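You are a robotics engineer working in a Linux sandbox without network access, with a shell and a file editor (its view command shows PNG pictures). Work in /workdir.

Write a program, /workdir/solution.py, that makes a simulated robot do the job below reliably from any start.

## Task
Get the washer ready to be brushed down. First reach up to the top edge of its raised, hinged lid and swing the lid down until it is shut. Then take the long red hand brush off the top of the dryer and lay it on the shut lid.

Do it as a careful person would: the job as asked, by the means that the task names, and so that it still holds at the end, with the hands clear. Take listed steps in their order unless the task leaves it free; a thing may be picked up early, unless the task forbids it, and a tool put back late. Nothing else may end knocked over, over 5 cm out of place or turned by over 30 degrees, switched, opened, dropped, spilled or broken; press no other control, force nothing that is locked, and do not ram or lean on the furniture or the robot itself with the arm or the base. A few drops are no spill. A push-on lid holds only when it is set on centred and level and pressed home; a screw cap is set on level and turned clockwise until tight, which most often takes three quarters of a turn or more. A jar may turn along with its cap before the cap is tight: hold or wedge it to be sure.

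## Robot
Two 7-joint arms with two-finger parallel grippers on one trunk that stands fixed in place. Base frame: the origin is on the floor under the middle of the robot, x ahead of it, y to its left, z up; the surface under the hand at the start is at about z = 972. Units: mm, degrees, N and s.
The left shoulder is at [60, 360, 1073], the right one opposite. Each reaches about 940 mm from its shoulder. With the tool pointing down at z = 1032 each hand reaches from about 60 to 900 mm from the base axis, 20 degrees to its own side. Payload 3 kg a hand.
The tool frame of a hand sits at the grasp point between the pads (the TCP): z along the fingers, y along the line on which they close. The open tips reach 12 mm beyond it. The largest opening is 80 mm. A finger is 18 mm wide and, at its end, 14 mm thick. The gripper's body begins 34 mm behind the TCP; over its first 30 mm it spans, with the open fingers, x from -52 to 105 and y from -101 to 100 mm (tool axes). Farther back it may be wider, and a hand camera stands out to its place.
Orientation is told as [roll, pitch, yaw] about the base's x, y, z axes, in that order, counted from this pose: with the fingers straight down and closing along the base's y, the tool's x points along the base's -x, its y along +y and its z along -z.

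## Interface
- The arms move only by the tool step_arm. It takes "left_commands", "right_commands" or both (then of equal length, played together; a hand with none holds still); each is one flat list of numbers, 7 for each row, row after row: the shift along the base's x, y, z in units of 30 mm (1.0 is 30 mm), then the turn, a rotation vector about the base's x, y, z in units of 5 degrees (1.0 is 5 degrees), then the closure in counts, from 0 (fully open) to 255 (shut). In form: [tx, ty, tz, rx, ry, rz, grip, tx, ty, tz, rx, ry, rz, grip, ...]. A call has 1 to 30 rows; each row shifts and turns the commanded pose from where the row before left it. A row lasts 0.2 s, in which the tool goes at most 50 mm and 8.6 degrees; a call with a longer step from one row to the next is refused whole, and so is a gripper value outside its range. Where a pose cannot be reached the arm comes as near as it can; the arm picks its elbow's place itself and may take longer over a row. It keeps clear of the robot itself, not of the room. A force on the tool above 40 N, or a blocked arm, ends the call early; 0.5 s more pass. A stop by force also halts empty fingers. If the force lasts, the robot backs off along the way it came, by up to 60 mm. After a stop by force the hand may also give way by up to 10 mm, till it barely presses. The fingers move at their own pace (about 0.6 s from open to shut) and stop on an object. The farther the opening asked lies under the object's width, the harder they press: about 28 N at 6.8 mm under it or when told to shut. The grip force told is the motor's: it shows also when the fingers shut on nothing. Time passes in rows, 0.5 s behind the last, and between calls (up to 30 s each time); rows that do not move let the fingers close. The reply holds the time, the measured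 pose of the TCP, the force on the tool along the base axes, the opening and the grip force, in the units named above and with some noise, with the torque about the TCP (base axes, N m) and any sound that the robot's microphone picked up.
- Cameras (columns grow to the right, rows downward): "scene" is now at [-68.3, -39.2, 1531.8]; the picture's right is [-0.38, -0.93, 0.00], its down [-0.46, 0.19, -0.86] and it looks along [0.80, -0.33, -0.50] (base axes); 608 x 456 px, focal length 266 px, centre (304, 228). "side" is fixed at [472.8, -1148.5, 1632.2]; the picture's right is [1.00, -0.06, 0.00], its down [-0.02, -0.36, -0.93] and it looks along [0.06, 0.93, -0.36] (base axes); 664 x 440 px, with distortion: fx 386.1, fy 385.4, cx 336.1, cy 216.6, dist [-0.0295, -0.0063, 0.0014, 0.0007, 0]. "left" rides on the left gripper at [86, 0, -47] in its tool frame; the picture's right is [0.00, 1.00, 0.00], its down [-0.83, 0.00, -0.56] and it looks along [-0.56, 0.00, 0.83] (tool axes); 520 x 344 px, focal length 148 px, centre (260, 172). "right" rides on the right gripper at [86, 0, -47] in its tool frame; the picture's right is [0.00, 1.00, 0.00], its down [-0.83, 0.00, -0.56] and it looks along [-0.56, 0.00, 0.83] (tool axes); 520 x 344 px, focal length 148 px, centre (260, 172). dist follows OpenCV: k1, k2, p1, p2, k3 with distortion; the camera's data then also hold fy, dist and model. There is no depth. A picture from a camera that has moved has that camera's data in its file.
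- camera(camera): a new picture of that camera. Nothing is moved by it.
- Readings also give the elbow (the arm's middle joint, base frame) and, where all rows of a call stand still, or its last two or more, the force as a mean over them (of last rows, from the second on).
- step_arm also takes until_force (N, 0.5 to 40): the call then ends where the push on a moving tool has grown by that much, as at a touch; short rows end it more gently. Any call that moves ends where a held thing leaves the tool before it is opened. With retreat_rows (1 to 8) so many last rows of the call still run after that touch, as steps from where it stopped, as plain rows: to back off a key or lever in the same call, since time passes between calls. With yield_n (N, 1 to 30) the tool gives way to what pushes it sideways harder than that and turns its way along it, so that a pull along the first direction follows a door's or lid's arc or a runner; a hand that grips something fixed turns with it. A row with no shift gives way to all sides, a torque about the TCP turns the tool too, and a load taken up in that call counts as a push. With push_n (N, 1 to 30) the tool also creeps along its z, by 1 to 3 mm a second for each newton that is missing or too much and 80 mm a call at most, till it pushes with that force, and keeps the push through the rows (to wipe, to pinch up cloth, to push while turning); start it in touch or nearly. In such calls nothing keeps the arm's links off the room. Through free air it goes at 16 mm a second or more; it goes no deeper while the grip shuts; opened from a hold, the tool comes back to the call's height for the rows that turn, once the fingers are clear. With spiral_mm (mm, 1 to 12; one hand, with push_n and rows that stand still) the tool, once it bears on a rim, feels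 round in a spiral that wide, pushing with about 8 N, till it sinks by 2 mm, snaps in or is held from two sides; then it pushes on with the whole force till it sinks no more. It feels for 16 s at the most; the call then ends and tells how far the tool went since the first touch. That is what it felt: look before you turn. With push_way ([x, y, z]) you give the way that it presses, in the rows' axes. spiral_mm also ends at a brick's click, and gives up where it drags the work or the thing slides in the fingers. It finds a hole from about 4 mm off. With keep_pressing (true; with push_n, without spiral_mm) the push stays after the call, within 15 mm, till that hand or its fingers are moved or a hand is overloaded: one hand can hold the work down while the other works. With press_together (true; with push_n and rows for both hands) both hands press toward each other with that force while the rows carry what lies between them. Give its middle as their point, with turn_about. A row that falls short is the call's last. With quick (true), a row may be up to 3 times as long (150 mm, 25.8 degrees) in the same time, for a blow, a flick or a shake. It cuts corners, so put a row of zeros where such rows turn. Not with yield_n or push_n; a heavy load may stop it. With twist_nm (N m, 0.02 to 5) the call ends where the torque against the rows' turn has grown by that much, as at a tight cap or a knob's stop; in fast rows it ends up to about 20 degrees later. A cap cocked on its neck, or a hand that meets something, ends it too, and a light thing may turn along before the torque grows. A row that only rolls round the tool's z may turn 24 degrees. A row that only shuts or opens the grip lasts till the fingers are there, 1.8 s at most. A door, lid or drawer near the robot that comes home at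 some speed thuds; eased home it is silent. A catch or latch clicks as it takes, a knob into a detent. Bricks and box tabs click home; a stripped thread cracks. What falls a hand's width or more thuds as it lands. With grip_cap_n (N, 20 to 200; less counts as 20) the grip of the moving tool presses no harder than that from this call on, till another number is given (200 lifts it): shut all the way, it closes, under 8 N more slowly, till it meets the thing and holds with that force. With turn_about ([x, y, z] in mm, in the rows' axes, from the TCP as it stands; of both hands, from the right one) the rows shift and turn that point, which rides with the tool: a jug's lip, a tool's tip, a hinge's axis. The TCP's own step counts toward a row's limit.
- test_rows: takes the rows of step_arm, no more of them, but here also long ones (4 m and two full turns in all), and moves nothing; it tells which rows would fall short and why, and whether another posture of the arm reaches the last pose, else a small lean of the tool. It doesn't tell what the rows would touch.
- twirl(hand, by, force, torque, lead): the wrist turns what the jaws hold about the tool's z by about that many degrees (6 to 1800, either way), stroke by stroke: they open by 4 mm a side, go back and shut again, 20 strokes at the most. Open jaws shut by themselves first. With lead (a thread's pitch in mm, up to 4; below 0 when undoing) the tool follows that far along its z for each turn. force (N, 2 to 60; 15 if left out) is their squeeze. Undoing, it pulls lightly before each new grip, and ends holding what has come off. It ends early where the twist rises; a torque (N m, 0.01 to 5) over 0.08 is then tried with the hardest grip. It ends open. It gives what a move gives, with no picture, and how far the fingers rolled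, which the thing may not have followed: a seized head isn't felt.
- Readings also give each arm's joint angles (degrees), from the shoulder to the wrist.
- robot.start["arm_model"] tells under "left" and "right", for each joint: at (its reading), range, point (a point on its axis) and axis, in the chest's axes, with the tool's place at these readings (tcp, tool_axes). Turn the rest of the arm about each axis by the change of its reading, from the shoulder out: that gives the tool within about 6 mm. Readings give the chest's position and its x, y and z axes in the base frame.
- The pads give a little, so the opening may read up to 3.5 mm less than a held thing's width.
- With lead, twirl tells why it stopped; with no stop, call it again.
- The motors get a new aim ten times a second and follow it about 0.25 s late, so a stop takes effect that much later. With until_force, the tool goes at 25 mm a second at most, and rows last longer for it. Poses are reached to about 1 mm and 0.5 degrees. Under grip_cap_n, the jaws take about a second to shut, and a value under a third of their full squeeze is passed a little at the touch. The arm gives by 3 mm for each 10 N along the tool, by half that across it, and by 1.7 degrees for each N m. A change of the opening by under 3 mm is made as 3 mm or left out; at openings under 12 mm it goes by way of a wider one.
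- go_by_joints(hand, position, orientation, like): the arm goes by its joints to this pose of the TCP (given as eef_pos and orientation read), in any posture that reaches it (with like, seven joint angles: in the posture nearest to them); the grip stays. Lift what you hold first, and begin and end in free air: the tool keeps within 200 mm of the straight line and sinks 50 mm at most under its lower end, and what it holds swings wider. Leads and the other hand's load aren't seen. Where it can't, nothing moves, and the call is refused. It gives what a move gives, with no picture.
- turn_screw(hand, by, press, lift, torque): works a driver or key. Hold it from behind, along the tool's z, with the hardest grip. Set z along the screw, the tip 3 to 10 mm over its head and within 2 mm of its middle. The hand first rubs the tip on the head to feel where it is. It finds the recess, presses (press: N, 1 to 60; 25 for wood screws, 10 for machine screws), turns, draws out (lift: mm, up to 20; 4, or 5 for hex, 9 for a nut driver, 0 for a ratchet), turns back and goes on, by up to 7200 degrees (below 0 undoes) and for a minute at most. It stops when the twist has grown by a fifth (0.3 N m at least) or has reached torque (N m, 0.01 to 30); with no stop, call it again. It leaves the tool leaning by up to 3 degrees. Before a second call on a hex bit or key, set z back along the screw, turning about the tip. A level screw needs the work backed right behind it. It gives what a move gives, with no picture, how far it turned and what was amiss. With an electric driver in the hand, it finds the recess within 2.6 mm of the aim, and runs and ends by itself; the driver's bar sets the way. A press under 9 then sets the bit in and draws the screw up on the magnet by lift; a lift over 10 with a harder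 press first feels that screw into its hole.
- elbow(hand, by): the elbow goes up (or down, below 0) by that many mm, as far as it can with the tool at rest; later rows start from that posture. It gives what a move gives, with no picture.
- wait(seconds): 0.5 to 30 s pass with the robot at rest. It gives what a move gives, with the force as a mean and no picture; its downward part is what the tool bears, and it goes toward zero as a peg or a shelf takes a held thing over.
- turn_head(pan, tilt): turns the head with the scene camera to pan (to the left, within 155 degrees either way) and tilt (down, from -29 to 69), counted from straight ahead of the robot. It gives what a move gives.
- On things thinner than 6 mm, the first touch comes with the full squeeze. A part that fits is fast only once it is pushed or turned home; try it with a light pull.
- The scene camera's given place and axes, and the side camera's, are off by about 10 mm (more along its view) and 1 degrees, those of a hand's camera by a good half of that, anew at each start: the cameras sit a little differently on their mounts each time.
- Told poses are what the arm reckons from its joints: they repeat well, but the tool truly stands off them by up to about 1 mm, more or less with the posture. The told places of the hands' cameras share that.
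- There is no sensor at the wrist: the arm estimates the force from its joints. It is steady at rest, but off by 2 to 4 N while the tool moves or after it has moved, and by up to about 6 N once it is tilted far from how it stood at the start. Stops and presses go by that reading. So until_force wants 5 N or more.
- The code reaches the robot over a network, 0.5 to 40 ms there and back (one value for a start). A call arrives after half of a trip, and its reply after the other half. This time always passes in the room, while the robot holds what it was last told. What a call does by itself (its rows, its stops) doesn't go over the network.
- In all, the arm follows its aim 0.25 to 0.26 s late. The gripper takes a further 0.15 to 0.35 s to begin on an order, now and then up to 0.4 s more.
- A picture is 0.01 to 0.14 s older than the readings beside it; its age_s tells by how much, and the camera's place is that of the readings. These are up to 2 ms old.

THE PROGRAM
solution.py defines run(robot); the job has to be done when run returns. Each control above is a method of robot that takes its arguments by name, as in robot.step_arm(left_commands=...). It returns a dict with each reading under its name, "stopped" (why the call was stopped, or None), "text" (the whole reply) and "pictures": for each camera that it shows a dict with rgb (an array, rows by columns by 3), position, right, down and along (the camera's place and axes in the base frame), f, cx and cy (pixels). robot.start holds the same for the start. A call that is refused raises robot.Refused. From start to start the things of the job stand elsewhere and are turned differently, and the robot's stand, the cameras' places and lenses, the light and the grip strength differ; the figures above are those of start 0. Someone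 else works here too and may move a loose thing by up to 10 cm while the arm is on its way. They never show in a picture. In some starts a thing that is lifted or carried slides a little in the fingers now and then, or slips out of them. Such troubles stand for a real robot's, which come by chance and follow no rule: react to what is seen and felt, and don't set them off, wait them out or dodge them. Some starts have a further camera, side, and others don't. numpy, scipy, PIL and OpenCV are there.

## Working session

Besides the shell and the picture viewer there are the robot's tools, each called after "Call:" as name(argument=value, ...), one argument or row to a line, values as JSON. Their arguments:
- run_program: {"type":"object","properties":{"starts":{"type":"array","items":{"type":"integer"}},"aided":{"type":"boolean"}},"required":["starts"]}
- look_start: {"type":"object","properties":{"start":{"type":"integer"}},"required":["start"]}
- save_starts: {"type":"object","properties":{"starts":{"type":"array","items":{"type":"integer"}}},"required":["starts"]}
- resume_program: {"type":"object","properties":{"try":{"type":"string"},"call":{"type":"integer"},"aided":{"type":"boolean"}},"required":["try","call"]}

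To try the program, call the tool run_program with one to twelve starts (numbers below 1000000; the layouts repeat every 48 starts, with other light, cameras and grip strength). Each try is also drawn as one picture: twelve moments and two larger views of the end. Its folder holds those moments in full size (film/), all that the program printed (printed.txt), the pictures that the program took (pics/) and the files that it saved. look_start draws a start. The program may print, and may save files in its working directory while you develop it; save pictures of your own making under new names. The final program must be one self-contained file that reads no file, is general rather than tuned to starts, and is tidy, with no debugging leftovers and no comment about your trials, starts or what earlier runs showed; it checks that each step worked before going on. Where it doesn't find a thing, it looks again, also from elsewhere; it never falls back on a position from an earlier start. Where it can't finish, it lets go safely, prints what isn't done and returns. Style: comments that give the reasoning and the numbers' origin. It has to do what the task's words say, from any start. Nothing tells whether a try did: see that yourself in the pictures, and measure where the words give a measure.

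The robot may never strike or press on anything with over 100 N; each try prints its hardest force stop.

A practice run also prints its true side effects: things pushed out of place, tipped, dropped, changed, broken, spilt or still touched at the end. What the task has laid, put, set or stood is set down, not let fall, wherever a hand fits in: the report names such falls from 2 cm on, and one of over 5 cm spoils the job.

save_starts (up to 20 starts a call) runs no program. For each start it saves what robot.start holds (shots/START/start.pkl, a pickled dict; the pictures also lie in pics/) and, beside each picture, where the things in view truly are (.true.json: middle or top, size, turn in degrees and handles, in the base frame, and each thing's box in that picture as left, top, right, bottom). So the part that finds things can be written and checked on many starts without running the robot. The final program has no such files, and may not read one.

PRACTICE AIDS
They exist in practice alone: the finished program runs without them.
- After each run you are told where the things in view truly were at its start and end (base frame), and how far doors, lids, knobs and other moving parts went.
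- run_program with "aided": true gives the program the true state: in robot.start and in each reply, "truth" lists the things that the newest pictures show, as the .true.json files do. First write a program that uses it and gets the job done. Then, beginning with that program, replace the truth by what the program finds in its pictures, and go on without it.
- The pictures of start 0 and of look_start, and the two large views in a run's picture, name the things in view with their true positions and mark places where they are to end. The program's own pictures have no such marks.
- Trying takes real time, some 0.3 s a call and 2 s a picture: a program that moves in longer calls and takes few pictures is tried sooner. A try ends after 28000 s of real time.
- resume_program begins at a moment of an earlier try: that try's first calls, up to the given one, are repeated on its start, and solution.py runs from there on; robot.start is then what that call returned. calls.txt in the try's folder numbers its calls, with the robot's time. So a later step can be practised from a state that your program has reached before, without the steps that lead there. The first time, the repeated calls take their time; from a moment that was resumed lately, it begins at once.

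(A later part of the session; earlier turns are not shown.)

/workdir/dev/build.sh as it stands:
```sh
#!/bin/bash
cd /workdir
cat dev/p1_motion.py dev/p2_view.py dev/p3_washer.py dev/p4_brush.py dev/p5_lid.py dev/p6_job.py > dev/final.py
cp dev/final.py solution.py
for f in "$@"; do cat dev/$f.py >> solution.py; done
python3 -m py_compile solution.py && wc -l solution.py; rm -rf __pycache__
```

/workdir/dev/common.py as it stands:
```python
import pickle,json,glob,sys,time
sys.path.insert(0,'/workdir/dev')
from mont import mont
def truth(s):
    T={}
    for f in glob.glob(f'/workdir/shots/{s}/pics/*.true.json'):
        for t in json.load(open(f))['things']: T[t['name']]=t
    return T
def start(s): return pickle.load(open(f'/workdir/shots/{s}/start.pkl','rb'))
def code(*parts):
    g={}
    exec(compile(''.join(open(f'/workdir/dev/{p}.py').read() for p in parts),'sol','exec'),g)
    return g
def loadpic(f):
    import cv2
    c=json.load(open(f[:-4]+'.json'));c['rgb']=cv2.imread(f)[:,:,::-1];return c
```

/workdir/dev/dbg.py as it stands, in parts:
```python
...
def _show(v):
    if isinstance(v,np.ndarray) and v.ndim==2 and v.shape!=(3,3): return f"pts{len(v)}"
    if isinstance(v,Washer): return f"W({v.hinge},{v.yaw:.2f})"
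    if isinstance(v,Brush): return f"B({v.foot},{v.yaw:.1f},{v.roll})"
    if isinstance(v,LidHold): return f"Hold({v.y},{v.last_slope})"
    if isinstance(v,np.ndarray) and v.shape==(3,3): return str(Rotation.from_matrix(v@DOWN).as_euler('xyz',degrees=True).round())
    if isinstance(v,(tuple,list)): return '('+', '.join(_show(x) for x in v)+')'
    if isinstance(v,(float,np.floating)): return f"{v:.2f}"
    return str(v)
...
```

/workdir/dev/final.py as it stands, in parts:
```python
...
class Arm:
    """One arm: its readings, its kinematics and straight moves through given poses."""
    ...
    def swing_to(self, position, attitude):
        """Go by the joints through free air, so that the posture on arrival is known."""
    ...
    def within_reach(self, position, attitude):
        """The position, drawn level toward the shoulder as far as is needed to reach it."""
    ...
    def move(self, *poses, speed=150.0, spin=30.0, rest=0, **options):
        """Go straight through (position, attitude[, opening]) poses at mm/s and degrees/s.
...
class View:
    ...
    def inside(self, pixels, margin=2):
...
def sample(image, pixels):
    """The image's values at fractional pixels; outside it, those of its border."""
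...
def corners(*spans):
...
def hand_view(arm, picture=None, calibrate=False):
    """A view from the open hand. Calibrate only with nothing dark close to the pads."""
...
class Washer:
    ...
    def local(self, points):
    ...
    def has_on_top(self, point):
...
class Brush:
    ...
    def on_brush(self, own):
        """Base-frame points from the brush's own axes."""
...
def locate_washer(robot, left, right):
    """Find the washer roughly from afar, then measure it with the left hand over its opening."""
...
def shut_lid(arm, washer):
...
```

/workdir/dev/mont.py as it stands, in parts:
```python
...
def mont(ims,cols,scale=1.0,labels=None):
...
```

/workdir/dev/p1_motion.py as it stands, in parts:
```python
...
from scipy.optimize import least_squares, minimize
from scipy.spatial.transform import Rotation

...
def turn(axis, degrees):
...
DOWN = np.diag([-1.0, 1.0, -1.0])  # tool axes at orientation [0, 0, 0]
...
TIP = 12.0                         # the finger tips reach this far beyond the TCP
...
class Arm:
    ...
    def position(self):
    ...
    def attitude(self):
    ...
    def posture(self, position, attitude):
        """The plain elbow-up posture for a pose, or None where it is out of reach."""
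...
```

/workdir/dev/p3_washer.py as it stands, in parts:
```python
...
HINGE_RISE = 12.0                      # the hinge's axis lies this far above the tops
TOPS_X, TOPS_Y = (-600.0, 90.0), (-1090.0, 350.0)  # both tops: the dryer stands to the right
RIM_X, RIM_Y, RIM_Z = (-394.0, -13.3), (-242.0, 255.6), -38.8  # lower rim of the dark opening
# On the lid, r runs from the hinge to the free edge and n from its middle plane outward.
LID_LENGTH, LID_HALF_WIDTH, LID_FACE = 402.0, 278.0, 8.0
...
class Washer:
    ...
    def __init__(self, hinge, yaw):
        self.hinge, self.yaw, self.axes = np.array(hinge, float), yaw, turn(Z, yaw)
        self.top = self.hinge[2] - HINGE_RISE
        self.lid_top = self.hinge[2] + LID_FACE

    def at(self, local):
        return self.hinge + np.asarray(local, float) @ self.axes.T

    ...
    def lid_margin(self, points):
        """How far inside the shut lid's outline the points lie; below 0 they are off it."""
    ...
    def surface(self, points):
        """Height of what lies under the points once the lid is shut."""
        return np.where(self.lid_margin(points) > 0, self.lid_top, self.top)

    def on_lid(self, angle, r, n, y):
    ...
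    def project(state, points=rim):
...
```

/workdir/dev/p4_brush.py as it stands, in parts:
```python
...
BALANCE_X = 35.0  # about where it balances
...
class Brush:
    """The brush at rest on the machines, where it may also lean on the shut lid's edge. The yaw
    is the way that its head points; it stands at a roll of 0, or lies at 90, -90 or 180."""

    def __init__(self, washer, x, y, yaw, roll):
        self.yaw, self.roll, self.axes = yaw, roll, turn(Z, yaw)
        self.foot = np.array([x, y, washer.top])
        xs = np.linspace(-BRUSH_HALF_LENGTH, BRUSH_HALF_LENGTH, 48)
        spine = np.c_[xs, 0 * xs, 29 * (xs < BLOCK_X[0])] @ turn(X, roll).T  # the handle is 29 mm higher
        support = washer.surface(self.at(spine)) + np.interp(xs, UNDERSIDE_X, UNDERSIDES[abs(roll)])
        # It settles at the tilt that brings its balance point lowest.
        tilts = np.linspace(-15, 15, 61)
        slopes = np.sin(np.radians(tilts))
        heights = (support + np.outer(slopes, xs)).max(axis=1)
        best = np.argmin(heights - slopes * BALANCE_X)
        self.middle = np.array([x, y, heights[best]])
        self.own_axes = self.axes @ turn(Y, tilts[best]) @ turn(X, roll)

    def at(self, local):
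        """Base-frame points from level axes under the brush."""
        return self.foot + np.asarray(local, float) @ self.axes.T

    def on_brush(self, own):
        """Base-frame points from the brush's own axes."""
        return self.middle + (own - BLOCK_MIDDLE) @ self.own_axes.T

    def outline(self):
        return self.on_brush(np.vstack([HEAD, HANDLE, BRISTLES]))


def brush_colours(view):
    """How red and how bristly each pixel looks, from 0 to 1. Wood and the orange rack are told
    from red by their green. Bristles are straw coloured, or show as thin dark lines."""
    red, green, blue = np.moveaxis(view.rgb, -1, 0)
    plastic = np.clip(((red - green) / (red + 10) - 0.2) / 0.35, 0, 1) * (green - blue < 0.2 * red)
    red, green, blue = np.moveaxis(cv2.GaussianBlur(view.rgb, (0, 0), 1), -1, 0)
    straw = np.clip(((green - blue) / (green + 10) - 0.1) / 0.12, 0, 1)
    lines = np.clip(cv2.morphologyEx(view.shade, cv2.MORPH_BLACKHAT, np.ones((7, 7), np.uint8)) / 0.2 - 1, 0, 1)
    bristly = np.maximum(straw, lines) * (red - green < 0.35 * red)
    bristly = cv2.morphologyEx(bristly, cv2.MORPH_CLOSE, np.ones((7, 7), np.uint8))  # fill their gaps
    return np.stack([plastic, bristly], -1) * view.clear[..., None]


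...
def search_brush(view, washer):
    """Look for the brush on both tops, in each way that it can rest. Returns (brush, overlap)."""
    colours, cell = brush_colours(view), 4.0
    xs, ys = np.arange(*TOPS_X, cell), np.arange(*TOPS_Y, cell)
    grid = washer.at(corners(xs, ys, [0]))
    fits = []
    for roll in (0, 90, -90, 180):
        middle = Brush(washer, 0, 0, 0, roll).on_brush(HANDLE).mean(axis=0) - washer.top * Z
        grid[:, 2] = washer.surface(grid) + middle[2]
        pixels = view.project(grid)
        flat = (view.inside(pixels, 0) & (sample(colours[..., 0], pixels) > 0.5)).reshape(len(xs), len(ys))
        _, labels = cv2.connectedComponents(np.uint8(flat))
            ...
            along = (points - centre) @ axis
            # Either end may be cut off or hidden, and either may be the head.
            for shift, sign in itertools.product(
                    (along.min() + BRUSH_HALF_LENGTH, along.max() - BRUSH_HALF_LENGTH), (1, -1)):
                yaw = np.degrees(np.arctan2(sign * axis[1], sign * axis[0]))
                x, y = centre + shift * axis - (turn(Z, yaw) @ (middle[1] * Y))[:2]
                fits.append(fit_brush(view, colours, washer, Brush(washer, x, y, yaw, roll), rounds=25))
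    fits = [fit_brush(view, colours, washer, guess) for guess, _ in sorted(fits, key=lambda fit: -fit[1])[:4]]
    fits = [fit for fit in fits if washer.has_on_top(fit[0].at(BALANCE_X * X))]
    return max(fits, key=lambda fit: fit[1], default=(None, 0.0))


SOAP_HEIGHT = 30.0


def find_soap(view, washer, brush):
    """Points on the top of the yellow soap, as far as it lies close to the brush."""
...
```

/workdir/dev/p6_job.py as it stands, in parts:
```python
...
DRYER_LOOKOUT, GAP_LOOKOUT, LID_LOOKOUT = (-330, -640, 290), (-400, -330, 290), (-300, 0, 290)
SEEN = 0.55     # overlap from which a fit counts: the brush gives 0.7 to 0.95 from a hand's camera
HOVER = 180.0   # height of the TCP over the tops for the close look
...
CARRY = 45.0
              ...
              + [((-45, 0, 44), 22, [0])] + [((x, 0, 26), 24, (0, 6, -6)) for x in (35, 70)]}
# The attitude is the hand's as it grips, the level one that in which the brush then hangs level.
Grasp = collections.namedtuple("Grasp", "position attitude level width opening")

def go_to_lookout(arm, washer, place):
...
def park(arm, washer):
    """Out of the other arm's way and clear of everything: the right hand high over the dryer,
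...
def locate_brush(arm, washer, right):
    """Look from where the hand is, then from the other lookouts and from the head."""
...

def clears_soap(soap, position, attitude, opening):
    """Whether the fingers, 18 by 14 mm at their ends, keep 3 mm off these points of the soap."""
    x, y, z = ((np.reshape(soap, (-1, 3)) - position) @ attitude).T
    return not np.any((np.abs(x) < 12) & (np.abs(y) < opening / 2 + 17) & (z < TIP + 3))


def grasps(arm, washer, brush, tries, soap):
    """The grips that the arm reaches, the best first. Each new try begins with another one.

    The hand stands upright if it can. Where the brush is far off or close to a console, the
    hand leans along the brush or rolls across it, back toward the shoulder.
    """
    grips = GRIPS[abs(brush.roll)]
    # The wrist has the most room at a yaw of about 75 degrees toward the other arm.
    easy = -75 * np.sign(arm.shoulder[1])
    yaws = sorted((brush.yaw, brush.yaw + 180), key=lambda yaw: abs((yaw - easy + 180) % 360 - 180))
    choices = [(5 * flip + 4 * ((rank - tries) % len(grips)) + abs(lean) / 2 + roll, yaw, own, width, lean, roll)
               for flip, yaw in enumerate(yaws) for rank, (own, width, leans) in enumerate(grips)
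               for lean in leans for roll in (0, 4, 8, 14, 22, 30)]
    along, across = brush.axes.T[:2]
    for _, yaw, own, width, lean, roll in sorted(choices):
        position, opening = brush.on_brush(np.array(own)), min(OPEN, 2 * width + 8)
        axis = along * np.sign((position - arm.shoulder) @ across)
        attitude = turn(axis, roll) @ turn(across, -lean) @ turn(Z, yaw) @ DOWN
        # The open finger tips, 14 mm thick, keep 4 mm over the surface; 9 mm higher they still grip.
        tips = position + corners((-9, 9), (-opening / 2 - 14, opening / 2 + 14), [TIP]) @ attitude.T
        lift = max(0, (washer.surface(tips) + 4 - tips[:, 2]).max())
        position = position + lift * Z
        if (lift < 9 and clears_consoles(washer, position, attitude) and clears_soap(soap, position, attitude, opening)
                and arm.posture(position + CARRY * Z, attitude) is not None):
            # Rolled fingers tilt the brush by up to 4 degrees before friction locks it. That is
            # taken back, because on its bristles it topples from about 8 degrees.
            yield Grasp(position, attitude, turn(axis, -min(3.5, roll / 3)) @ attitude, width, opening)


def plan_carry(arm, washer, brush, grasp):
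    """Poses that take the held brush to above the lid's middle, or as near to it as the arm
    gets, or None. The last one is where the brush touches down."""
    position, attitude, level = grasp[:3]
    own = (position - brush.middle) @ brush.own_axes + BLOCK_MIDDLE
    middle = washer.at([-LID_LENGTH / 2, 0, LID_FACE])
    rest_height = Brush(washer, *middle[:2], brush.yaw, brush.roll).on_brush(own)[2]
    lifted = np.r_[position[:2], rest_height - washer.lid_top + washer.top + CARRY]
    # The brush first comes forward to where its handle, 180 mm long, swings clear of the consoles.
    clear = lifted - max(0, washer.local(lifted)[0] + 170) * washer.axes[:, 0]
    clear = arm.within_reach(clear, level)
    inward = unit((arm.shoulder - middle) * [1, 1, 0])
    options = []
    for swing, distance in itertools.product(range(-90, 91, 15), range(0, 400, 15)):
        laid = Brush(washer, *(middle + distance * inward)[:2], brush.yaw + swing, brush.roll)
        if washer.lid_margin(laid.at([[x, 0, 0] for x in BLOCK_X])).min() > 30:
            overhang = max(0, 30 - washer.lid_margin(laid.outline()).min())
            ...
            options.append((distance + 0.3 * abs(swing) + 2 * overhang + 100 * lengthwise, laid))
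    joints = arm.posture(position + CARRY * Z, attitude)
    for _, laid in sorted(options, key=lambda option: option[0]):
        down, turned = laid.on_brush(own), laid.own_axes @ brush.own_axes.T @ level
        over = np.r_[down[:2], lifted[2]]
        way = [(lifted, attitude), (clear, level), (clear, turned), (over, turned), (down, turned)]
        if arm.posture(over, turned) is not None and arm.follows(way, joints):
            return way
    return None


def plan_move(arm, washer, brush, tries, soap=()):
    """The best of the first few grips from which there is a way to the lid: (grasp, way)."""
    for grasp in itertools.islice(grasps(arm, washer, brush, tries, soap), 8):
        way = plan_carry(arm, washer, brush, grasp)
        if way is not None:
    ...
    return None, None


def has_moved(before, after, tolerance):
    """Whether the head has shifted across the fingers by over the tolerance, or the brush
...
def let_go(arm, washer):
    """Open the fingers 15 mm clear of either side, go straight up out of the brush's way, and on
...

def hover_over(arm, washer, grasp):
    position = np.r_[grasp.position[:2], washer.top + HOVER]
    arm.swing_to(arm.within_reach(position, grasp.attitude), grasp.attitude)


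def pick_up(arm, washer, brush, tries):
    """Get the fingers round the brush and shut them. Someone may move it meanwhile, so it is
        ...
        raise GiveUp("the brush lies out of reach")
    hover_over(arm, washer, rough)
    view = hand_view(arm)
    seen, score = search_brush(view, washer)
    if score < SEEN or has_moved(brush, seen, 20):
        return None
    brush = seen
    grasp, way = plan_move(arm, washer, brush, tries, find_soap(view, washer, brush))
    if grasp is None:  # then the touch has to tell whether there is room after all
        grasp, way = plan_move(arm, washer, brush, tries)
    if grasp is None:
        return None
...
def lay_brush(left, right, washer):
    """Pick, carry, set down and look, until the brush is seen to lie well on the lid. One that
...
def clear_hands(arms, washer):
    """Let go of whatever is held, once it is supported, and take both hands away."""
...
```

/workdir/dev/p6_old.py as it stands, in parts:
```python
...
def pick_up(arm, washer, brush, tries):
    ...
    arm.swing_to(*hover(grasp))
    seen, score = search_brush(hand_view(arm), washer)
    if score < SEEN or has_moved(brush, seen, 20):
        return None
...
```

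View /workdir/dev/m1.png

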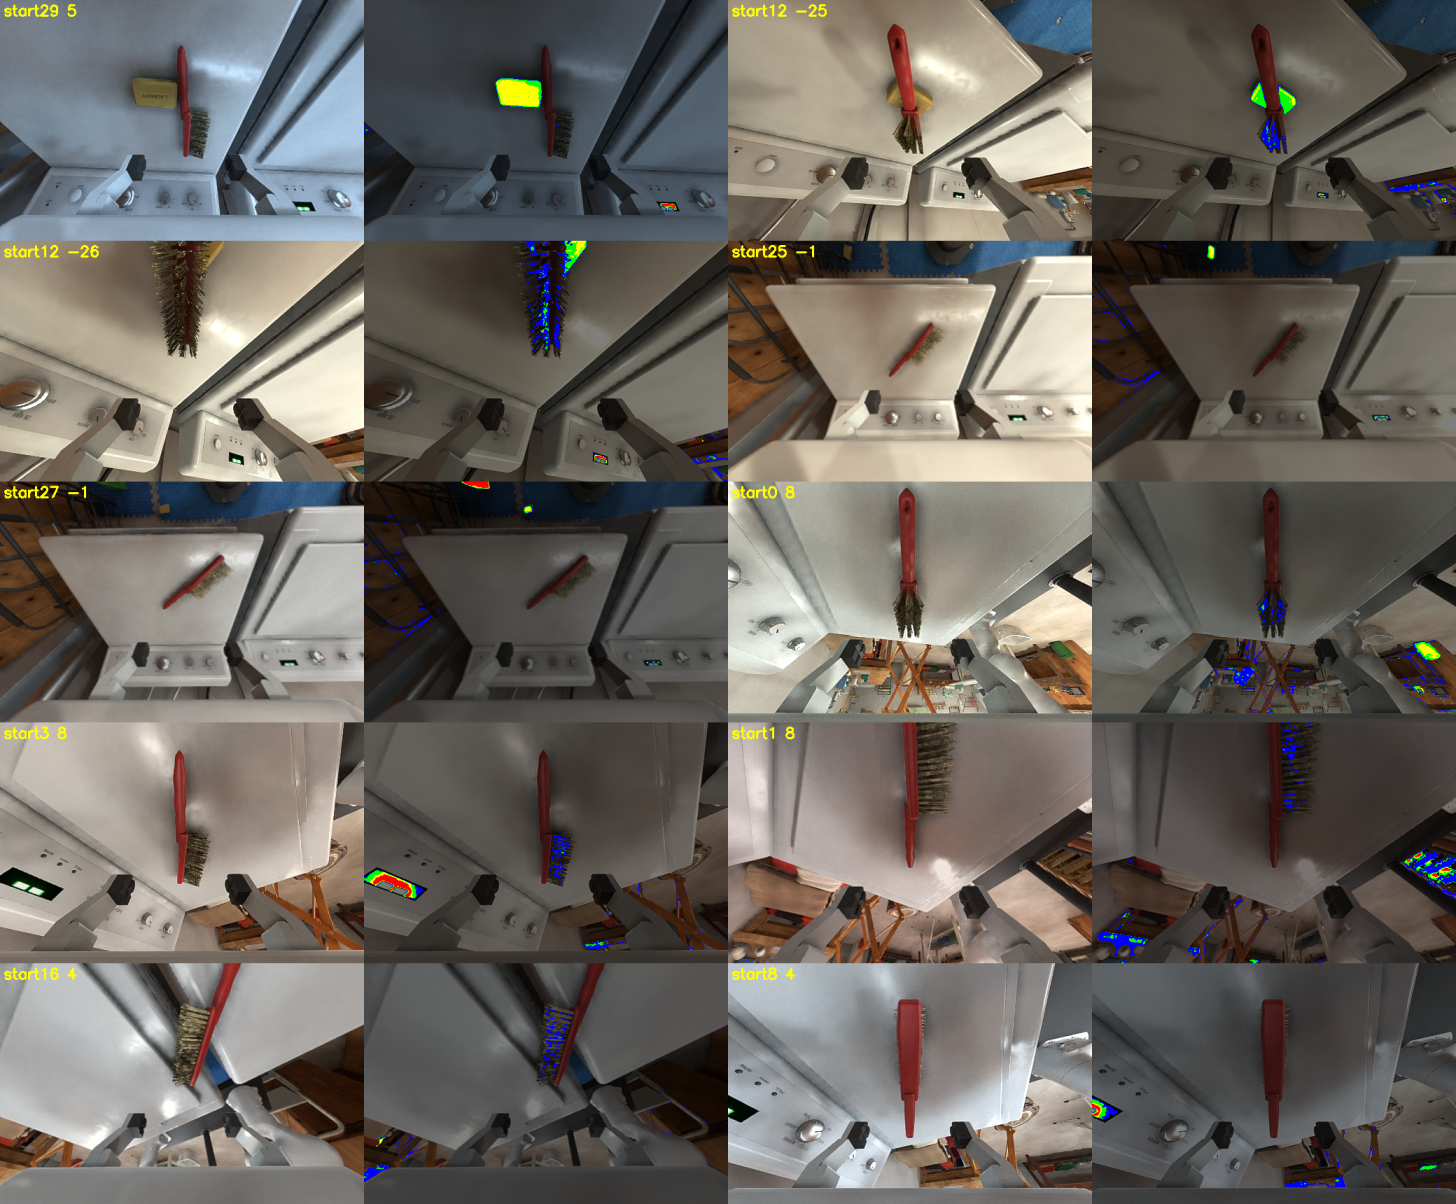

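```bash
cd /workdir; mkdir -p dev/bak1 && cp dev/p[1-6]_*.py dev/bak1/; python3 - <<'E'
p='dev/p1_motion.py';s=open(p).read()
s=s.replace("from scipy.spatial.transform import Rotation","from scipy.spatial import ConvexHull\nfrom scipy.spatial.transform import Rotation")
open(p,'w').write(s)

p='dev/p3_washer.py';s=open(p).read()
s=s.replace("""RIM_X, RIM_Y, RIM_Z =""","""DRYER_X, DRYER_Y = (-430.0, 70.0), (-1050.0, -390.0)  # the flat part of the dryer's top
SOAP_HEIGHT = 30.0                     # a bar of soap lies on the dryer
RIM_X, RIM_Y, RIM_Z =""")
s=s.replace("""        self.lid_top = self.hinge[2] + LID_FACE
""","""        self.lid_top = self.hinge[2] + LID_FACE
        # The soap's sides as rows of (outward x, outward y, offset); nowhere until it is seen.
        self.soap = np.array([[0, 0, np.inf]])
""")
s=s.replace('''        """Height of what lies under the points once the lid is shut."""
        return np.where(self.lid_margin(points) > 0, self.lid_top, self.top)
''','''        """Height of what lies under the points once the lid is shut. The soap counts 4 mm wider
        than it looks, which is about how well it is placed."""
        on_soap = np.all(points[..., :2] @ self.soap[:, :2].T + self.soap[:, 2] < 4, axis=-1)
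        return np.where(self.lid_margin(points) > 0, self.lid_top, self.top + SOAP_HEIGHT * on_soap)
''')
open(p,'w').write(s)

p='dev/p4_brush.py';s=open(p).read()
s=s[:s.index("\n\nSOAP_HEIGHT = 30.0")]
s=s.replace('''    """The brush at rest on the machines, where it may also lean on the shut lid's edge. The yaw
    is the way that its head points; it stands at a roll of 0, or lies at 90, -90 or 180."""''','''    """The brush at rest on the machines, where it may also lean on the shut lid or the soap. The
    yaw is the way that its head points; it stands at a roll of 0, or lies at 90, -90 or 180."""''')
s=s.replace("tilts = np.linspace(-15, 15, 61)","tilts = np.linspace(-20, 20, 81)")
s=s.replace("""        self.middle = np.array([x, y, heights[best]])
        self.own_axes = self.axes @ turn(Y, tilts[best]) @ turn(X, roll)
""","""        self.middle, self.tilt = np.array([x, y, heights[best]]), tilts[best]
        self.own_axes = self.axes @ turn(Y, self.tilt) @ turn(X, roll)
""")
s=s.replace('''def brush_colours(view):''','''def soap_colour(view):
    """Patches of a full yellow. Bristles are paler, and reach it only in specks."""
    red, green, blue = np.moveaxis(cv2.GaussianBlur(view.rgb, (0, 0), 1), -1, 0)
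    yellow = (green - blue > 0.31 * (green + 10)) & (green > 0.7 * red) & (green < 1.1 * red)
    return cv2.morphologyEx(np.uint8(yellow) * view.clear, cv2.MORPH_OPEN, np.ones((5, 5), np.uint8))


def note_soap(view, washer):
    """Where the soap is in full view, renew its outline. Seen at a slant, its patch reaches too
    far one way at the height of its top and the other way at its foot: what both share counts."""
    yellow, sides = soap_colour(view), []
    for height in (0, SOAP_HEIGHT):
        grid = washer.at(corners(np.arange(*DRYER_X, 3), np.arange(*DRYER_Y, 3), [height - HINGE_RISE]))
        points = grid[sample(yellow, view.project(grid)) > 0]
        if len(points) > 0:  # the brush may cut the patch in two; the bar is 106 mm across its corners
            points = points[np.linalg.norm(points - np.median(points, axis=0), axis=1) < 110]
        if len(points) < 100 or not view.inside(view.project(points), 4).all():
            return
        sides.append(ConvexHull(points[:, :2]).equations)
    washer.soap = np.vstack(sides)


def brush_colours(view):''')
s=s.replace("""    return np.stack([plastic, bristly], -1) * view.clear[..., None]""","""    return np.stack([plastic, bristly * (1 - soap_colour(view))], -1) * view.clear[..., None]""")
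s=s.replace("""    colours, cell = brush_colours(view), 4.0
""","""    note_soap(view, washer)
    colours, cell = brush_colours(view), 4.0
""")
open(p,'w').write(s)

p='dev/p6_job.py';s=open(p).read()
s=s[:s.index("def clears_soap(")]+s[s.index("def grasps("):]
s=s.replace("def grasps(arm, washer, brush, tries, soap):","def grasps(arm, washer, brush, tries):")
s=s.replace("def plan_move(arm, washer, brush, tries, soap=()):","def plan_move(arm, washer, brush, tries):").replace("grasps(arm, washer, brush, tries, soap), 8)","grasps(arm, washer, brush, tries), 8)")
s=s.replace("""        attitude = turn(axis, roll) @ turn(across, -lean) @ turn(Z, yaw) @ DOWN
        # The open finger tips, 14 mm thick, keep 4 mm over the surface; 9 mm higher they still grip.
        tips = position + corners((-9, 9), (-opening / 2 - 14, opening / 2 + 14), [TIP]) @ attitude.T
""","""        attitude = turn(axis, roll) @ turn(across, brush.tilt - lean) @ turn(Z, yaw) @ DOWN
        # The finger tips, 14 mm thick, keep 4 mm over the surface all the way as they shut;
        # 9 mm higher they still grip.
        tips = position + corners((-9, 9), np.linspace(-1, 1, 9) * (opening / 2 + 14), [TIP]) @ attitude.T
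""")
s=s.replace(" and clears_soap(soap, position, attitude, opening)","")
s=s.replace("""    position, attitude, level = grasp[:3]
    own =""","""    position, untilt = grasp.position, turn(brush.axes[:, 1], -brush.tilt)
    level = untilt @ grasp.unrolled
    own =""")
s=s.replace("joints = arm.posture(position + CARRY * Z, attitude)\n    for _, laid","joints = arm.posture(position + CARRY * Z, grasp.attitude)\n    for _, laid")
s=s.replace("laid.own_axes @ brush.own_axes.T @ level","laid.own_axes @ brush.own_axes.T @ grasp.unrolled")
s=s.replace("way = [(lifted, attitude), (clear, level)","way = [(lifted, untilt @ grasp.attitude), (clear, level)")
s=s.replace("""# The attitude is the hand's as it grips, the level one that in which the brush then hangs level.
Grasp = collections.namedtuple("Grasp", "position attitude level width opening")""","""# The attitude is the hand's as it grips; in the unrolled one the brush hangs as it lay before.
Grasp = collections.namedtuple("Grasp", "position attitude unrolled width opening")""")
s=s.replace("""    view = hand_view(arm)
    seen, score = search_brush(view, washer)
    if score < SEEN or has_moved(brush, seen, 20):""","""    seen, score = search_brush(hand_view(arm), washer)
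    if score < SEEN or has_moved(brush, seen, 20):""")
s=s.replace("""    grasp, way = plan_move(arm, washer, brush, tries, find_soap(view, washer, brush))
    if grasp is None:  # then the touch has to tell whether there is room after all
        grasp, way = plan_move(arm, washer, brush, tries)
""","""    grasp, way = plan_move(arm, washer, brush, tries)
""")
open(p,'w').write(s)
E
cat > dev/t16.py <<'E'
from common import *
import numpy as np,re,cv2,json
g=code('p1_motion','p2_view','p3_washer','p4_brush','p5_lid','p6_job')
class A: pass
def views(d):
    L=open(f'/workdir/runs/{d}/log.txt').read()
    m=re.search(r'fit_opening -> \(W\(\[([^\]]*)\],([-\d.]+)\)',L);W=g['Washer']([float(x) for x in m.group(1).split()],float(m.group(2)))
    mt=np.array([float(x) for x in re.findall(r'find_mount -> \(\[([^\]]*)\]',L)[-1].split()])
    for f in sorted(glob.glob(f'/workdir/runs/{d}/pics/*_right.png'))[1:]:
        v=g['View'](loadpic(f),mt)
        C=np.array([[0,1,0],[-0.8290,0,-0.5592],[-0.5592,0,0.8290]])
        a=A();a.attitude=v.axes.T@C;a.position=v.origin-a.attitude@[86,0,-47]
        g['mask_hand'](v,a)
        yield f,v,W,a
def soap(W):
    P=g['corners'](np.arange(300,1000,2),np.arange(-1100,200,2),[0]);P=P[W.surface(P)>W.top+25]
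    return f"soap {P.mean(0)[:2].round()} {np.ptp(P,axis=0)[:2]}" if len(P) else 'soap -'
if __name__=='__main__':
  for f,v,W,a in list(views(sys.argv[1]))[int(sys.argv[2]):int(sys.argv[3])]:
    t=time.time();b,sc=g['search_brush'](v,W)
    print(f[-13:-10],round(a.position[2]-W.top),(b.foot[:2].round(),round(b.yaw),b.roll,b.tilt) if b else None,round(sc,2),soap(W),'%.1fs'%(time.time()-t))
E
python3 dev/t16.py 023_start12 24 68
```

```text
143 181 (array([ 643., -352.]), 32, 180, np.float64(14.5)) 0.91 soap [ 626. -366.] [44. 92.] 1.3s
145 303 (array([ 645., -351.]), 32, 180, np.float64(14.5)) 0.9 soap [ 628. -364.] [46. 90.] 0.9s
156 303 (array([ 650., -350.]), 34, 180, np.float64(14.0)) 0.9 soap [ 628. -362.] [42. 90.] 0.9s
158 303 (array([ 649., -351.]), 34, 180, np.float64(14.0)) 0.9 soap [ 628. -362.] [42. 90.] 0.9s
160 181 (array([ 645., -353.]), 35, 180, np.float64(15.0)) 0.91 soap [ 632. -366.] [66. 88.] 1.6s
161 181 (array([ 644., -354.]), 34, 180, np.float64(6.0)) 0.86 soap [ 651. -357.] [126.  94.] 2.1s
163 181 (array([ 651., -350.]), 35, 180, np.float64(13.5)) 0.87 soap [ 625. -367.] [40. 88.] 0.9s
164 181 (array([ 652., -350.]), 35, 180, np.float64(13.5)) 0.88 soap [ 628. -367.] [40. 88.] 0.9s
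166 181 (array([ 644., -355.]), 34, 180, np.float64(5.5)) 0.88 soap [ 654. -356.] [126.  96.] 1.9s
167 181 (array([ 645., -353.]), 35, 180, np.float64(15.0)) 0.92 soap [ 633. -365.] [62. 92.] 1.7s
169 181 (array([ 652., -350.]), 35, 180, np.float64(13.5)) 0.87 soap [ 626. -367.] [38. 84.] 0.9s
170 181 (array([ 650., -351.]), 35, 180, np.float64(14.0)) 0.88 soap [ 627. -366.] [40. 84.] 0.9s
173 181 (array([ 646., -353.]), 35, 180, np.float64(14.5)) 0.94 soap [ 626. -368.] [50. 90.] 1.3s
174 181 (array([ 646., -353.]), 35, 180, np.float64(14.5)) 0.93 soap [ 625. -369.] [52. 92.] 1.4s
176 181 (array([ 650., -351.]), 35, 180, np.float64(14.0)) 0.89 soap [ 626. -368.] [42. 88.] 1.0s
177 181 (array([ 650., -351.]), 34, 180, np.float64(14.0)) 0.89 soap [ 626. -368.] [42. 88.] 0.9s
179 180 (array([ 644., -354.]), 35, 180, np.float64(14.5)) 0.92 soap [ 626. -368.] [48. 92.] 1.4s
180 181 (array([ 645., -354.]), 35, 180, np.float64(14.5)) 0.93 soap [ 626. -368.] [48. 92.] 1.4s
183 180 (array([ 650., -351.]), 35, 180, np.float64(14.0)) 0.87 soap [ 628. -365.] [40. 84.] 0.9s
184 180 (array([ 649., -351.]), 35, 180, np.float64(14.0)) 0.87 soap [ 628. -366.] [38. 84.] 0.9s
186 181 (array([ 605., -385.]), 34, 180, np.float64(0.0)) 0.62 soap [ 628. -366.] [38. 84.] 1.4s
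187 181 (array([ 604., -385.]), 33, 180, np.float64(0.0)) 0.64 soap [ 628. -366.] [38. 84.] 1.3s
189 180 (array([ 644., -354.]), 35, 180, np.float64(15.0)) 0.92 soap [ 627. -366.] [62. 98.] 1.8s
190 180 (array([ 643., -355.]), 34, 180, np.float64(6.0)) 0.87 soap [ 645. -353.] [106. 116.] 1.7s
192 181 (array([ 650., -351.]), 35, 180, np.float64(14.0)) 0.87 soap [ 627. -365.] [38. 84.] 1.2s
193 181 (array([ 650., -350.]), 35, 180, np.float64(14.0)) 0.87 soap [ 628. -366.] [40. 84.] 0.9s
196 181 (array([551., 493.]), 50, -90, np.float64(0.0)) 0.75 soap [ 628. -366.] [40. 84.] 0.9s
197 181 (array([540., 498.]), 44, -90, np.float64(0.0)) 0.73 soap [ 628. -366.] [40. 84.] 1.0s
199 181 (array([ 648., -351.]), 35, 180, np.float64(14.5)) 0.92 soap [ 627. -365.] [44. 92.] 1.2s
201 87 (array([ 645., -354.]), 35, 180, np.float64(14.5)) 0.91 soap [ 627. -365.] [44. 92.] 2.9s
207 180 (array([ 646., -353.]), 35, 180, np.float64(16.0)) 0.91 soap [ 641. -363.] [102.  92.] 1.8s
210 180 (array([ 645., -354.]), 35, 180, np.float64(14.5)) 0.92 soap [ 625. -369.] [44. 90.] 1.5s
211 180 (array([ 644., -355.]), 35, 180, np.float64(14.5)) 0.92 soap [ 625. -369.] [44. 90.] 1.6s
213 180 (array([ 651., -351.]), 34, 180, np.float64(14.0)) 0.86 soap [ 628. -367.] [36. 84.] 0.9s
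214 180 (array([ 650., -351.]), 34, 180, np.float64(14.0)) 0.87 soap [ 627. -367.] [38. 84.] 0.8s
216 180 (array([ 645., -353.]), 35, 180, np.float64(14.5)) 0.92 soap [ 624. -368.] [52. 92.] 1.7s
217 181 (array([ 645., -353.]), 35, 180, np.float64(14.5)) 0.92 soap [ 625. -368.] [52. 92.] 1.3s
219 181 (array([ 650., -351.]), 34, 180, np.float64(14.0)) 0.88 soap [ 627. -366.] [38. 86.] 0.9s
220 180 (array([ 650., -351.]), 34, 180, np.float64(14.0)) 0.89 soap [ 626. -367.] [42. 88.] 0.8s
222 180 (array([ 646., -353.]), 35, 180, np.float64(14.5)) 0.93 soap [ 626. -368.] [48. 92.] 1.3s
223 181 (array([ 645., -353.]), 35, 180, np.float64(14.5)) 0.93 soap [ 626. -369.] [50. 90.] 1.3s
225 180 (array([ 650., -351.]), 35, 180, np.float64(14.0)) 0.87 soap [ 627. -367.] [40. 86.] 0.9s
226 181 (array([ 650., -350.]), 35, 180, np.float64(14.0)) 0.87 soap [ 627. -366.] [40. 84.] 0.8s
229 181 (array([ 644., -354.]), 35, 180, np.float64(10.0)) 0.91 soap [ 649. -362.] [124.  92.] 1.4s
```

```bash
cd /workdir; cat > dev/t17.py <<'E'
from t16 import *
ims=[];names=[]
for f,v,W,a in views(sys.argv[1]):
    if f[-13:-10] not in sys.argv[2:]: continue
    b,sc=g['search_brush'](v,W);im=cv2.imread(f);c=im.copy()
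    c[g['soap_colour'](v)>0]=(0,255,255)
    if b:
      for part,col in((g['BRISTLES'],(255,255,0)),(g['HEAD'],(0,255,0)),(g['HANDLE'],(0,255,0))):
        cv2.polylines(c,[cv2.convexHull(np.int32(v.project(b.on_brush(part))))],True,col,1)
    ims+=[im,c];names+=[f[-13:-10],'%.2f'%sc]
cv2.imwrite('/workdir/dev/m1.png',mont(ims,4,0.7,names))
E
python3 dev/t17.py 023_start12 161 190 186 196
```

```text
(no output)
```

View /workdir/dev/m1.png

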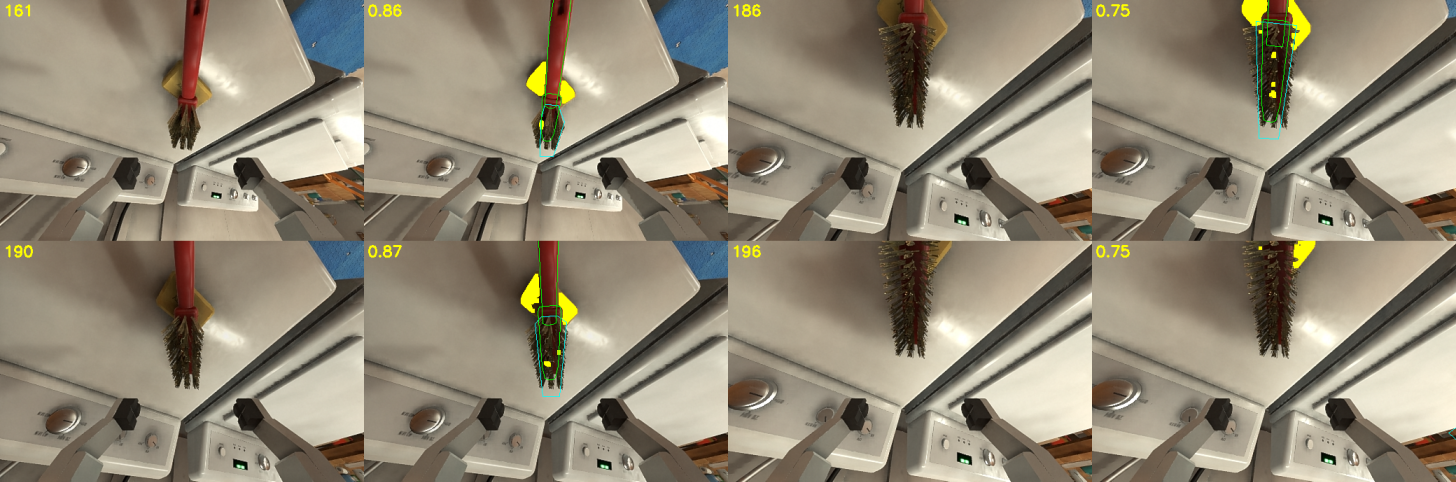

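```bash
cd /workdir; python3 - <<'E'
p='dev/p4_brush.py';s=open(p).read()
s=s.replace("""    return cv2.morphologyEx(np.uint8(yellow) * view.clear, cv2.MORPH_OPEN, np.ones((5, 5), np.uint8))
""","""    yellow = cv2.morphologyEx(np.uint8(yellow) * view.clear, cv2.MORPH_OPEN, np.ones((5, 5), np.uint8))
    _, labels = cv2.connectedComponents(yellow)
    return yellow * (np.bincount(labels.ravel()) > 120)[labels]
""")
s=s.replace("""    fits = [fit for fit in fits if washer.has_on_top(fit[0].at(BALANCE_X * X))]
""","""    # Red things beyond the machines or at the picture's border must not pass for it.
    fits = [(brush, score) for brush, score in fits
            if washer.has_on_top(brush.at(BALANCE_X * X)) and view.inside(view.project(brush.middle))]
""")
open(p,'w').write(s)
p='dev/p6_job.py';s=open(p).read()
s=s.replace('''def hover_over(arm, washer, grasp):
    position = np.r_[grasp.position[:2], washer.top + HOVER]
    arm.swing_to(arm.within_reach(position, grasp.attitude), grasp.attitude)
''','''def hover_over(arm, brush, attitude):
    """The camera sees some 130 mm to its own side of the TCP, so a little that way from the
    brush's middle all of the brush is in view."""
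    position = brush.foot + 20 * attitude[:, 0] * [1, 1, 0] + HOVER * Z
    arm.swing_to(arm.within_reach(position, attitude), attitude)
''')
s=s.replace("hover_over(arm, washer, rough)","hover_over(arm, brush, rough.attitude)").replace("hover_over(arm, washer, grasp)","hover_over(arm, brush, grasp.attitude)")
open(p,'w').write(s)
E
python3 dev/t16.py 023_start12 24 68 | awk '{print}' | grep -vE ", 180, np.float64\(1[3-6]\.[05]\)\)"; echo; python3 dev/t16.py 022_start29 0 9
cat > dev/z.py <<'E'

def run(robot):
    left, right = Arm(robot, "left"), Arm(robot, "right")
    washer = locate_washer(robot, left, right);shut_lid(left, washer);park(left, washer)
    rng=np.random.default_rng(int(abs(washer.hinge.sum())*100))
    def tr(tag):
        T={}
        for cam in ('right','scene'):
            T.update({t['name']:t for t in robot.camera(camera=cam).get('truth',[])})
        b=[T[n] for n in ('hand brush','laundry soap bar') if n in T]
        print('TRUTH',tag,[((washer.local(np.array(t['centre'])).round()+[0,0,12]).astype(int).tolist(),t['yaw'],t['tilt']) for t in b],file=_LOG,flush=True)
        return T
    robot.turn_head(pan=-25,tilt=35)
    for k in range(4):
        try:
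            go_to_lookout(right,washer,DRYER_LOOKOUT);S=np.array(tr('pre')['laundry soap bar']['centre'])
            way=None;go_to_lookout(right,washer,GAP_LOOKOUT)
            for t in range(4):
                b=locate_brush(right,washer,right);way=pick_up(right,washer,b,t//2)
                if way: break
            off=way[0][0]-b.foot
            sw=(rng.uniform(-70,70)-b.yaw+90)%180-90
            A=turn(Z,sw)@way[1][1];p=S+turn(Z,b.yaw+sw)@[rng.uniform(-110,110),rng.uniform(-75,75),0]+turn(Z,sw)@off;p[2]=way[0][0][2]
            right.move(way[0],way[1],(p,A),speed=120)
            A=turn(turn(Z,b.yaw+sw)@X,rng.choice([0,0,10,-10]))@A
            right.move((p,A));let_go(right,washer);tr('dropped')
            lay_brush(left,right,washer);tr('laid');park(left,washer)
        except Exception as e: print('FAILED',k,repr(e));print('TRUTH FAILED',repr(e),file=_LOG);clear_hands((left,right),washer)
E
sed -i 's/return f"B({v.foot},{v.yaw:.1f},{v.roll})"/return f"B({v.foot},{v.yaw:.1f},{v.roll}) "/' dev/dbg.py; dev/build.sh dbg z
```

```text
156 303 (array([ 653., -354.]), 37, 180, np.float64(3.5)) 0.84 soap [ 621. -338.] [36. 44.] 1.0s
158 303 (array([ 654., -354.]), 37, 180, np.float64(3.5)) 0.85 soap [ 621. -338.] [36. 44.] 1.1s
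186 181 (array([ 765., -265.]), -138, 180, np.float64(3.5)) 0.62 soap [ 628. -366.] [38. 84.] 1.5s
187 181 (array([ 767., -270.]), -145, 180, np.float64(3.5)) 0.66 soap [ 628. -366.] [38. 84.] 1.4s
196 181 (array([711., 552.]), -149, 90, np.float64(-9.5)) 0.49 soap [ 628. -366.] [40. 84.] 1.1s
197 181 (array([838., 600.]), -140, -90, np.float64(-7.0)) 0.45 soap [ 628. -366.] [40. 84.] 0.9s

033 304 (array([ 821., -292.]), 2, 0, np.float64(0.0)) 0.85 soap [ 646. -373.] [54. 86.] 0.8s
036 181 (array([ 814., -294.]), 2, 0, np.float64(0.0)) 0.96 soap [ 646. -373.] [54. 86.] 1.2s
038 97 (array([ 814., -294.]), 2, 0, np.float64(0.0)) 0.95 soap [ 646. -373.] [54. 86.] 2.4s
048 181 (array([ 695., -283.]), 4, 90, np.float64(0.0)) 0.9 soap [ 647. -374.] [60. 86.] 1.4s
051 181 (array([ 698., -282.]), 5, 90, np.float64(0.0)) 0.85 soap [ 647. -374.] [54. 94.] 1.0s
053 64 (array([ 698., -281.]), 5, 90, np.float64(0.0)) 0.86 soap [ 646. -373.] [48. 86.] 1.7s
059 180 (array([ 698., -282.]), 5, 90, np.float64(0.0)) 0.84 soap [ 647. -374.] [54. 94.] 1.1s
062 181 (array([ 698., -282.]), 4, 90, np.float64(0.0)) 0.84 soap [ 647. -373.] [54. 94.] 1.0s
064 64 (array([ 698., -281.]), 5, 90, np.float64(0.0)) 0.85 soap [ 646. -373.] [48. 86.] 1.8s
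1090 solution.py
```

Call:
run_program(
  starts=[27,12,22,24],
  aided=true,
)

```text
start 27: the program ran to its end; ended at 254 s after 178 calls; force stops 0; side effects: hand brush on the floor; stain soap was pushed out of place; hand brush was dropped, not set down; hand brush was let fall 95 cm into its place; picture: runs/024_start27/film.png
truly, at the start (base frame, mm): washer lid middle [896.0, 249.0, 1189.0], turned to 92.0 degrees (shut 0.0, open 104.0); hand brush middle [583.0, -246.0, 1011.0], turned -174.0 degrees; laundry soap bar middle [650.0, -403.0, 987.0], turned -90.0 degrees
truly, at the end (base frame, mm): washer lid middle [683.0, 249.0, 985.0], turned to -0.0 degrees (shut 0.0, open 104.0); hand brush middle [668.0, -119.0, 30.0], turned -180.0 degrees; laundry soap bar middle [720.0, -351.0, 987.0], turned -157.0 degrees
truly, parts that move: washer lid turns from 0 (shut) to 104 (open) degrees: 92 at the start, -0 to 92 on the way, -0 at the end; washer load size dial turns from 0 (shut) to 120 (open) degrees: 60 at the start, 60 to 60 on the way, 60 at the end; dryer heat dial turns from 0 (shut) to 120 (open) degrees: 0 at the start, 0 to 0 on the way, 0 at the end; dryer timer dial turns from 0 (shut) to 180 (open) degrees: -0 at the start, -0 to -0 on the way, -0 at the end; dryer wrinkle care dial turns from 0 (shut) to 60 (open) degrees: 0 at the start, 0 to 0 on the way, 0 at the end; dryer start button slides from 0 (shut) to 5 (open) mm: -0 at the start, -0 to -0 on the way, -0 at the end; dryer door turns from 0 (shut) to 115 (open) degrees: 0 at the start, 0 to 0 on the way, 0 at the end; dryer drum turns from 0 (shut) to 360 (open) degrees: 0 at the start, 0 to 0 on the way, 0 at the end
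FAILED 0 GiveUp('the brush was not found on the machines')
FAILED 1 GiveUp('the brush was not found on the machines')
FAILED 2 GiveUp('the brush was not found on the machines')
FAILED 3 GiveUp('the brush was not found on the machines')

start 12: the program ran to its end; ended at 151 s after 95 calls; force stops 0; side effects: none; picture: runs/024_start12/film.png
truly, at the start (base frame, mm): washer lid middle [896.0, 249.0, 1189.0], turned to 92.0 degrees (shut 0.0, open 104.0); hand brush middle [761.0, -241.0, 1011.0], turned -92.0 degrees; laundry soap bar middle [650.0, -382.0, 987.0], turned -90.0 degrees
truly, at the end (base frame, mm): washer lid middle [683.0, 249.0, 985.0], turned to -0.0 degrees (shut 0.0, open 104.0); hand brush middle [696.0, 259.0, 1010.0], turned -50.0 degrees; laundry soap bar middle [654.0, -376.0, 987.0], turned -89.0 degrees
truly, parts that move: washer lid turns from 0 (shut) to 104 (open) degrees: 92 at the start, -0 to 92 on the way, -0 at the end; washer load size dial turns from 0 (shut) to 120 (open) degrees: 60 at the start, 60 to 60 on the way, 60 at the end; dryer heat dial turns from 0 (shut) to 120 (open) degrees: 0 at the start, 0 to 0 on the way, 0 at the end; dryer wrinkle care dial turns from 0 (shut) to 60 (open) degrees: 0 at the start, 0 to 0 on the way, 0 at the end; washer start button slides from 0 (shut) to 5 (open) mm: -0 at the start, -0 to -0 on the way, -0 at the end; dryer timer dial turns from 0 (shut) to 180 (open) degrees: -0 at the start, -0 to -0 on the way, -0 at the end; dryer door turns from 0 (shut) to 115 (open) degrees: 0 at the start, 0 to 0 on the way, 0 at the end; washer cycle dial turns from 0 (shut) to 250 (open) degrees: 0 at the start, 0 to 0 on the way, 0 at the end
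FAILED 1 GiveUp('the brush lies out of reach')
FAILED 2 GiveUp('the brush lies out of reach')
FAILED 3 GiveUp('the brush lies out of reach')

start 22: the program ran to its end; ended at 336 s after 218 calls; force stops 0; side effects: none; picture: runs/024_start22/film.png
truly, at the start (base frame, mm): washer lid middle [796.0, 49.0, 1189.0], turned to 92.0 degrees (shut 0.0, open 104.0); hand brush middle [522.0, -461.0, 1011.0], turned -171.0 degrees; laundry soap bar middle [550.0, -581.0, 987.0], turned -90.0 degrees; dryer heat dial middle [904.0, -456.0, 1058.0], turned to 0.0 degrees (shut 0.0, open 120.0)
truly, at the end (base frame, mm): washer lid middle [583.0, 49.0, 985.0], turned to -0.0 degrees (shut 0.0, open 104.0); hand brush middle [585.0, 49.0, 1022.0], turned -133.0 degrees; laundry soap bar middle [550.0, -580.0, 987.0], turned -90.0 degrees
truly, parts that move: washer lid turns from 0 (shut) to 104 (open) degrees: 92 at the start, -0 to 92 on the way, -0 at the end; dryer heat dial turns from 0 (shut) to 120 (open) degrees: 0 at the start, 0 to 0 on the way, 0 at the end; dryer wrinkle care dial turns from 0 (shut) to 60 (open) degrees: 0 at the start, 0 to 0 on the way, 0 at the end; dryer timer dial turns from 0 (shut) to 180 (open) degrees: -0 at the start, -0 to -0 on the way, -0 at the end; dryer start button slides from 0 (shut) to 5 (open) mm: -0 at the start, -0 to -0 on the way, -0 at the end; washer cycle dial turns from 0 (shut) to 250 (open) degrees: 0 at the start, 0 to 0 on the way, 0 at the end; washer start button slides from 0 (shut) to 5 (open) mm: -0 at the start, -0 to -0 on the way, -0 at the end; washer temperature dial turns from 0 (shut) to 120 (open) degrees: 0 at the start, 0 to 0 on the way, 0 at the end

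start 24: the program ran to its end; ended at 366 s after 275 calls; force stops 0; side effects: none; picture: runs/024_start24/film.png
truly, at the start (base frame, mm): washer lid middle [796.0, 49.0, 1189.0], turned to 92.0 degrees (shut 0.0, open 104.0); hand brush middle [438.0, -439.0, 1011.0], turned -119.0 degrees; washer start button middle [862.0, -190.0, 1056.0], slid to -0.0 (shut 0.0, open 5.0); dryer heat dial middle [904.0, -456.0, 1058.0], turned to 0.0 degrees (shut 0.0, open 120.0); laundry soap bar middle [519.0, -650.0, 987.0], turned -90.0 degrees
truly, at the end (base frame, mm): washer lid middle [583.0, 49.0, 985.0], turned to -0.0 degrees (shut 0.0, open 104.0); hand brush middle [554.0, -607.0, 1020.0], turned -109.0 degrees; laundry soap bar middle [519.0, -650.0, 987.0], turned -90.0 degrees
truly, parts that move: washer lid turns from 0 (shut) to 104 (open) degrees: 92 at the start, -0 to 92 on the way, -0 at the end; washer start button slides from 0 (shut) to 5 (open) mm: -0 at the start, -0 to -0 on the way, -0 at the end; dryer heat dial turns from 0 (shut) to 120 (open) degrees: 0 at the start, 0 to 0 on the way, 0 at the end; dryer timer dial turns from 0 (shut) to 180 (open) degrees: -0 at the start, -0 to -0 on the way, -0 at the end; dryer wrinkle care dial turns from 0 (shut) to 60 (open) degrees: 0 at the start, 0 to 0 on the way, 0 at the end; dryer start button slides from 0 (shut) to 5 (open) mm: -0 at the start, -0 to -0 on the way, -0 at the end
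FAILED 0 GiveUp('the brush did not come to lie on the lid')
FAILED 1 TypeError("'NoneType' object is not subscriptable")
FAILED 2 TypeError("'NoneType' object is not subscriptable")
FAILED 3 TypeError("'NoneType' object is not subscriptable")
```

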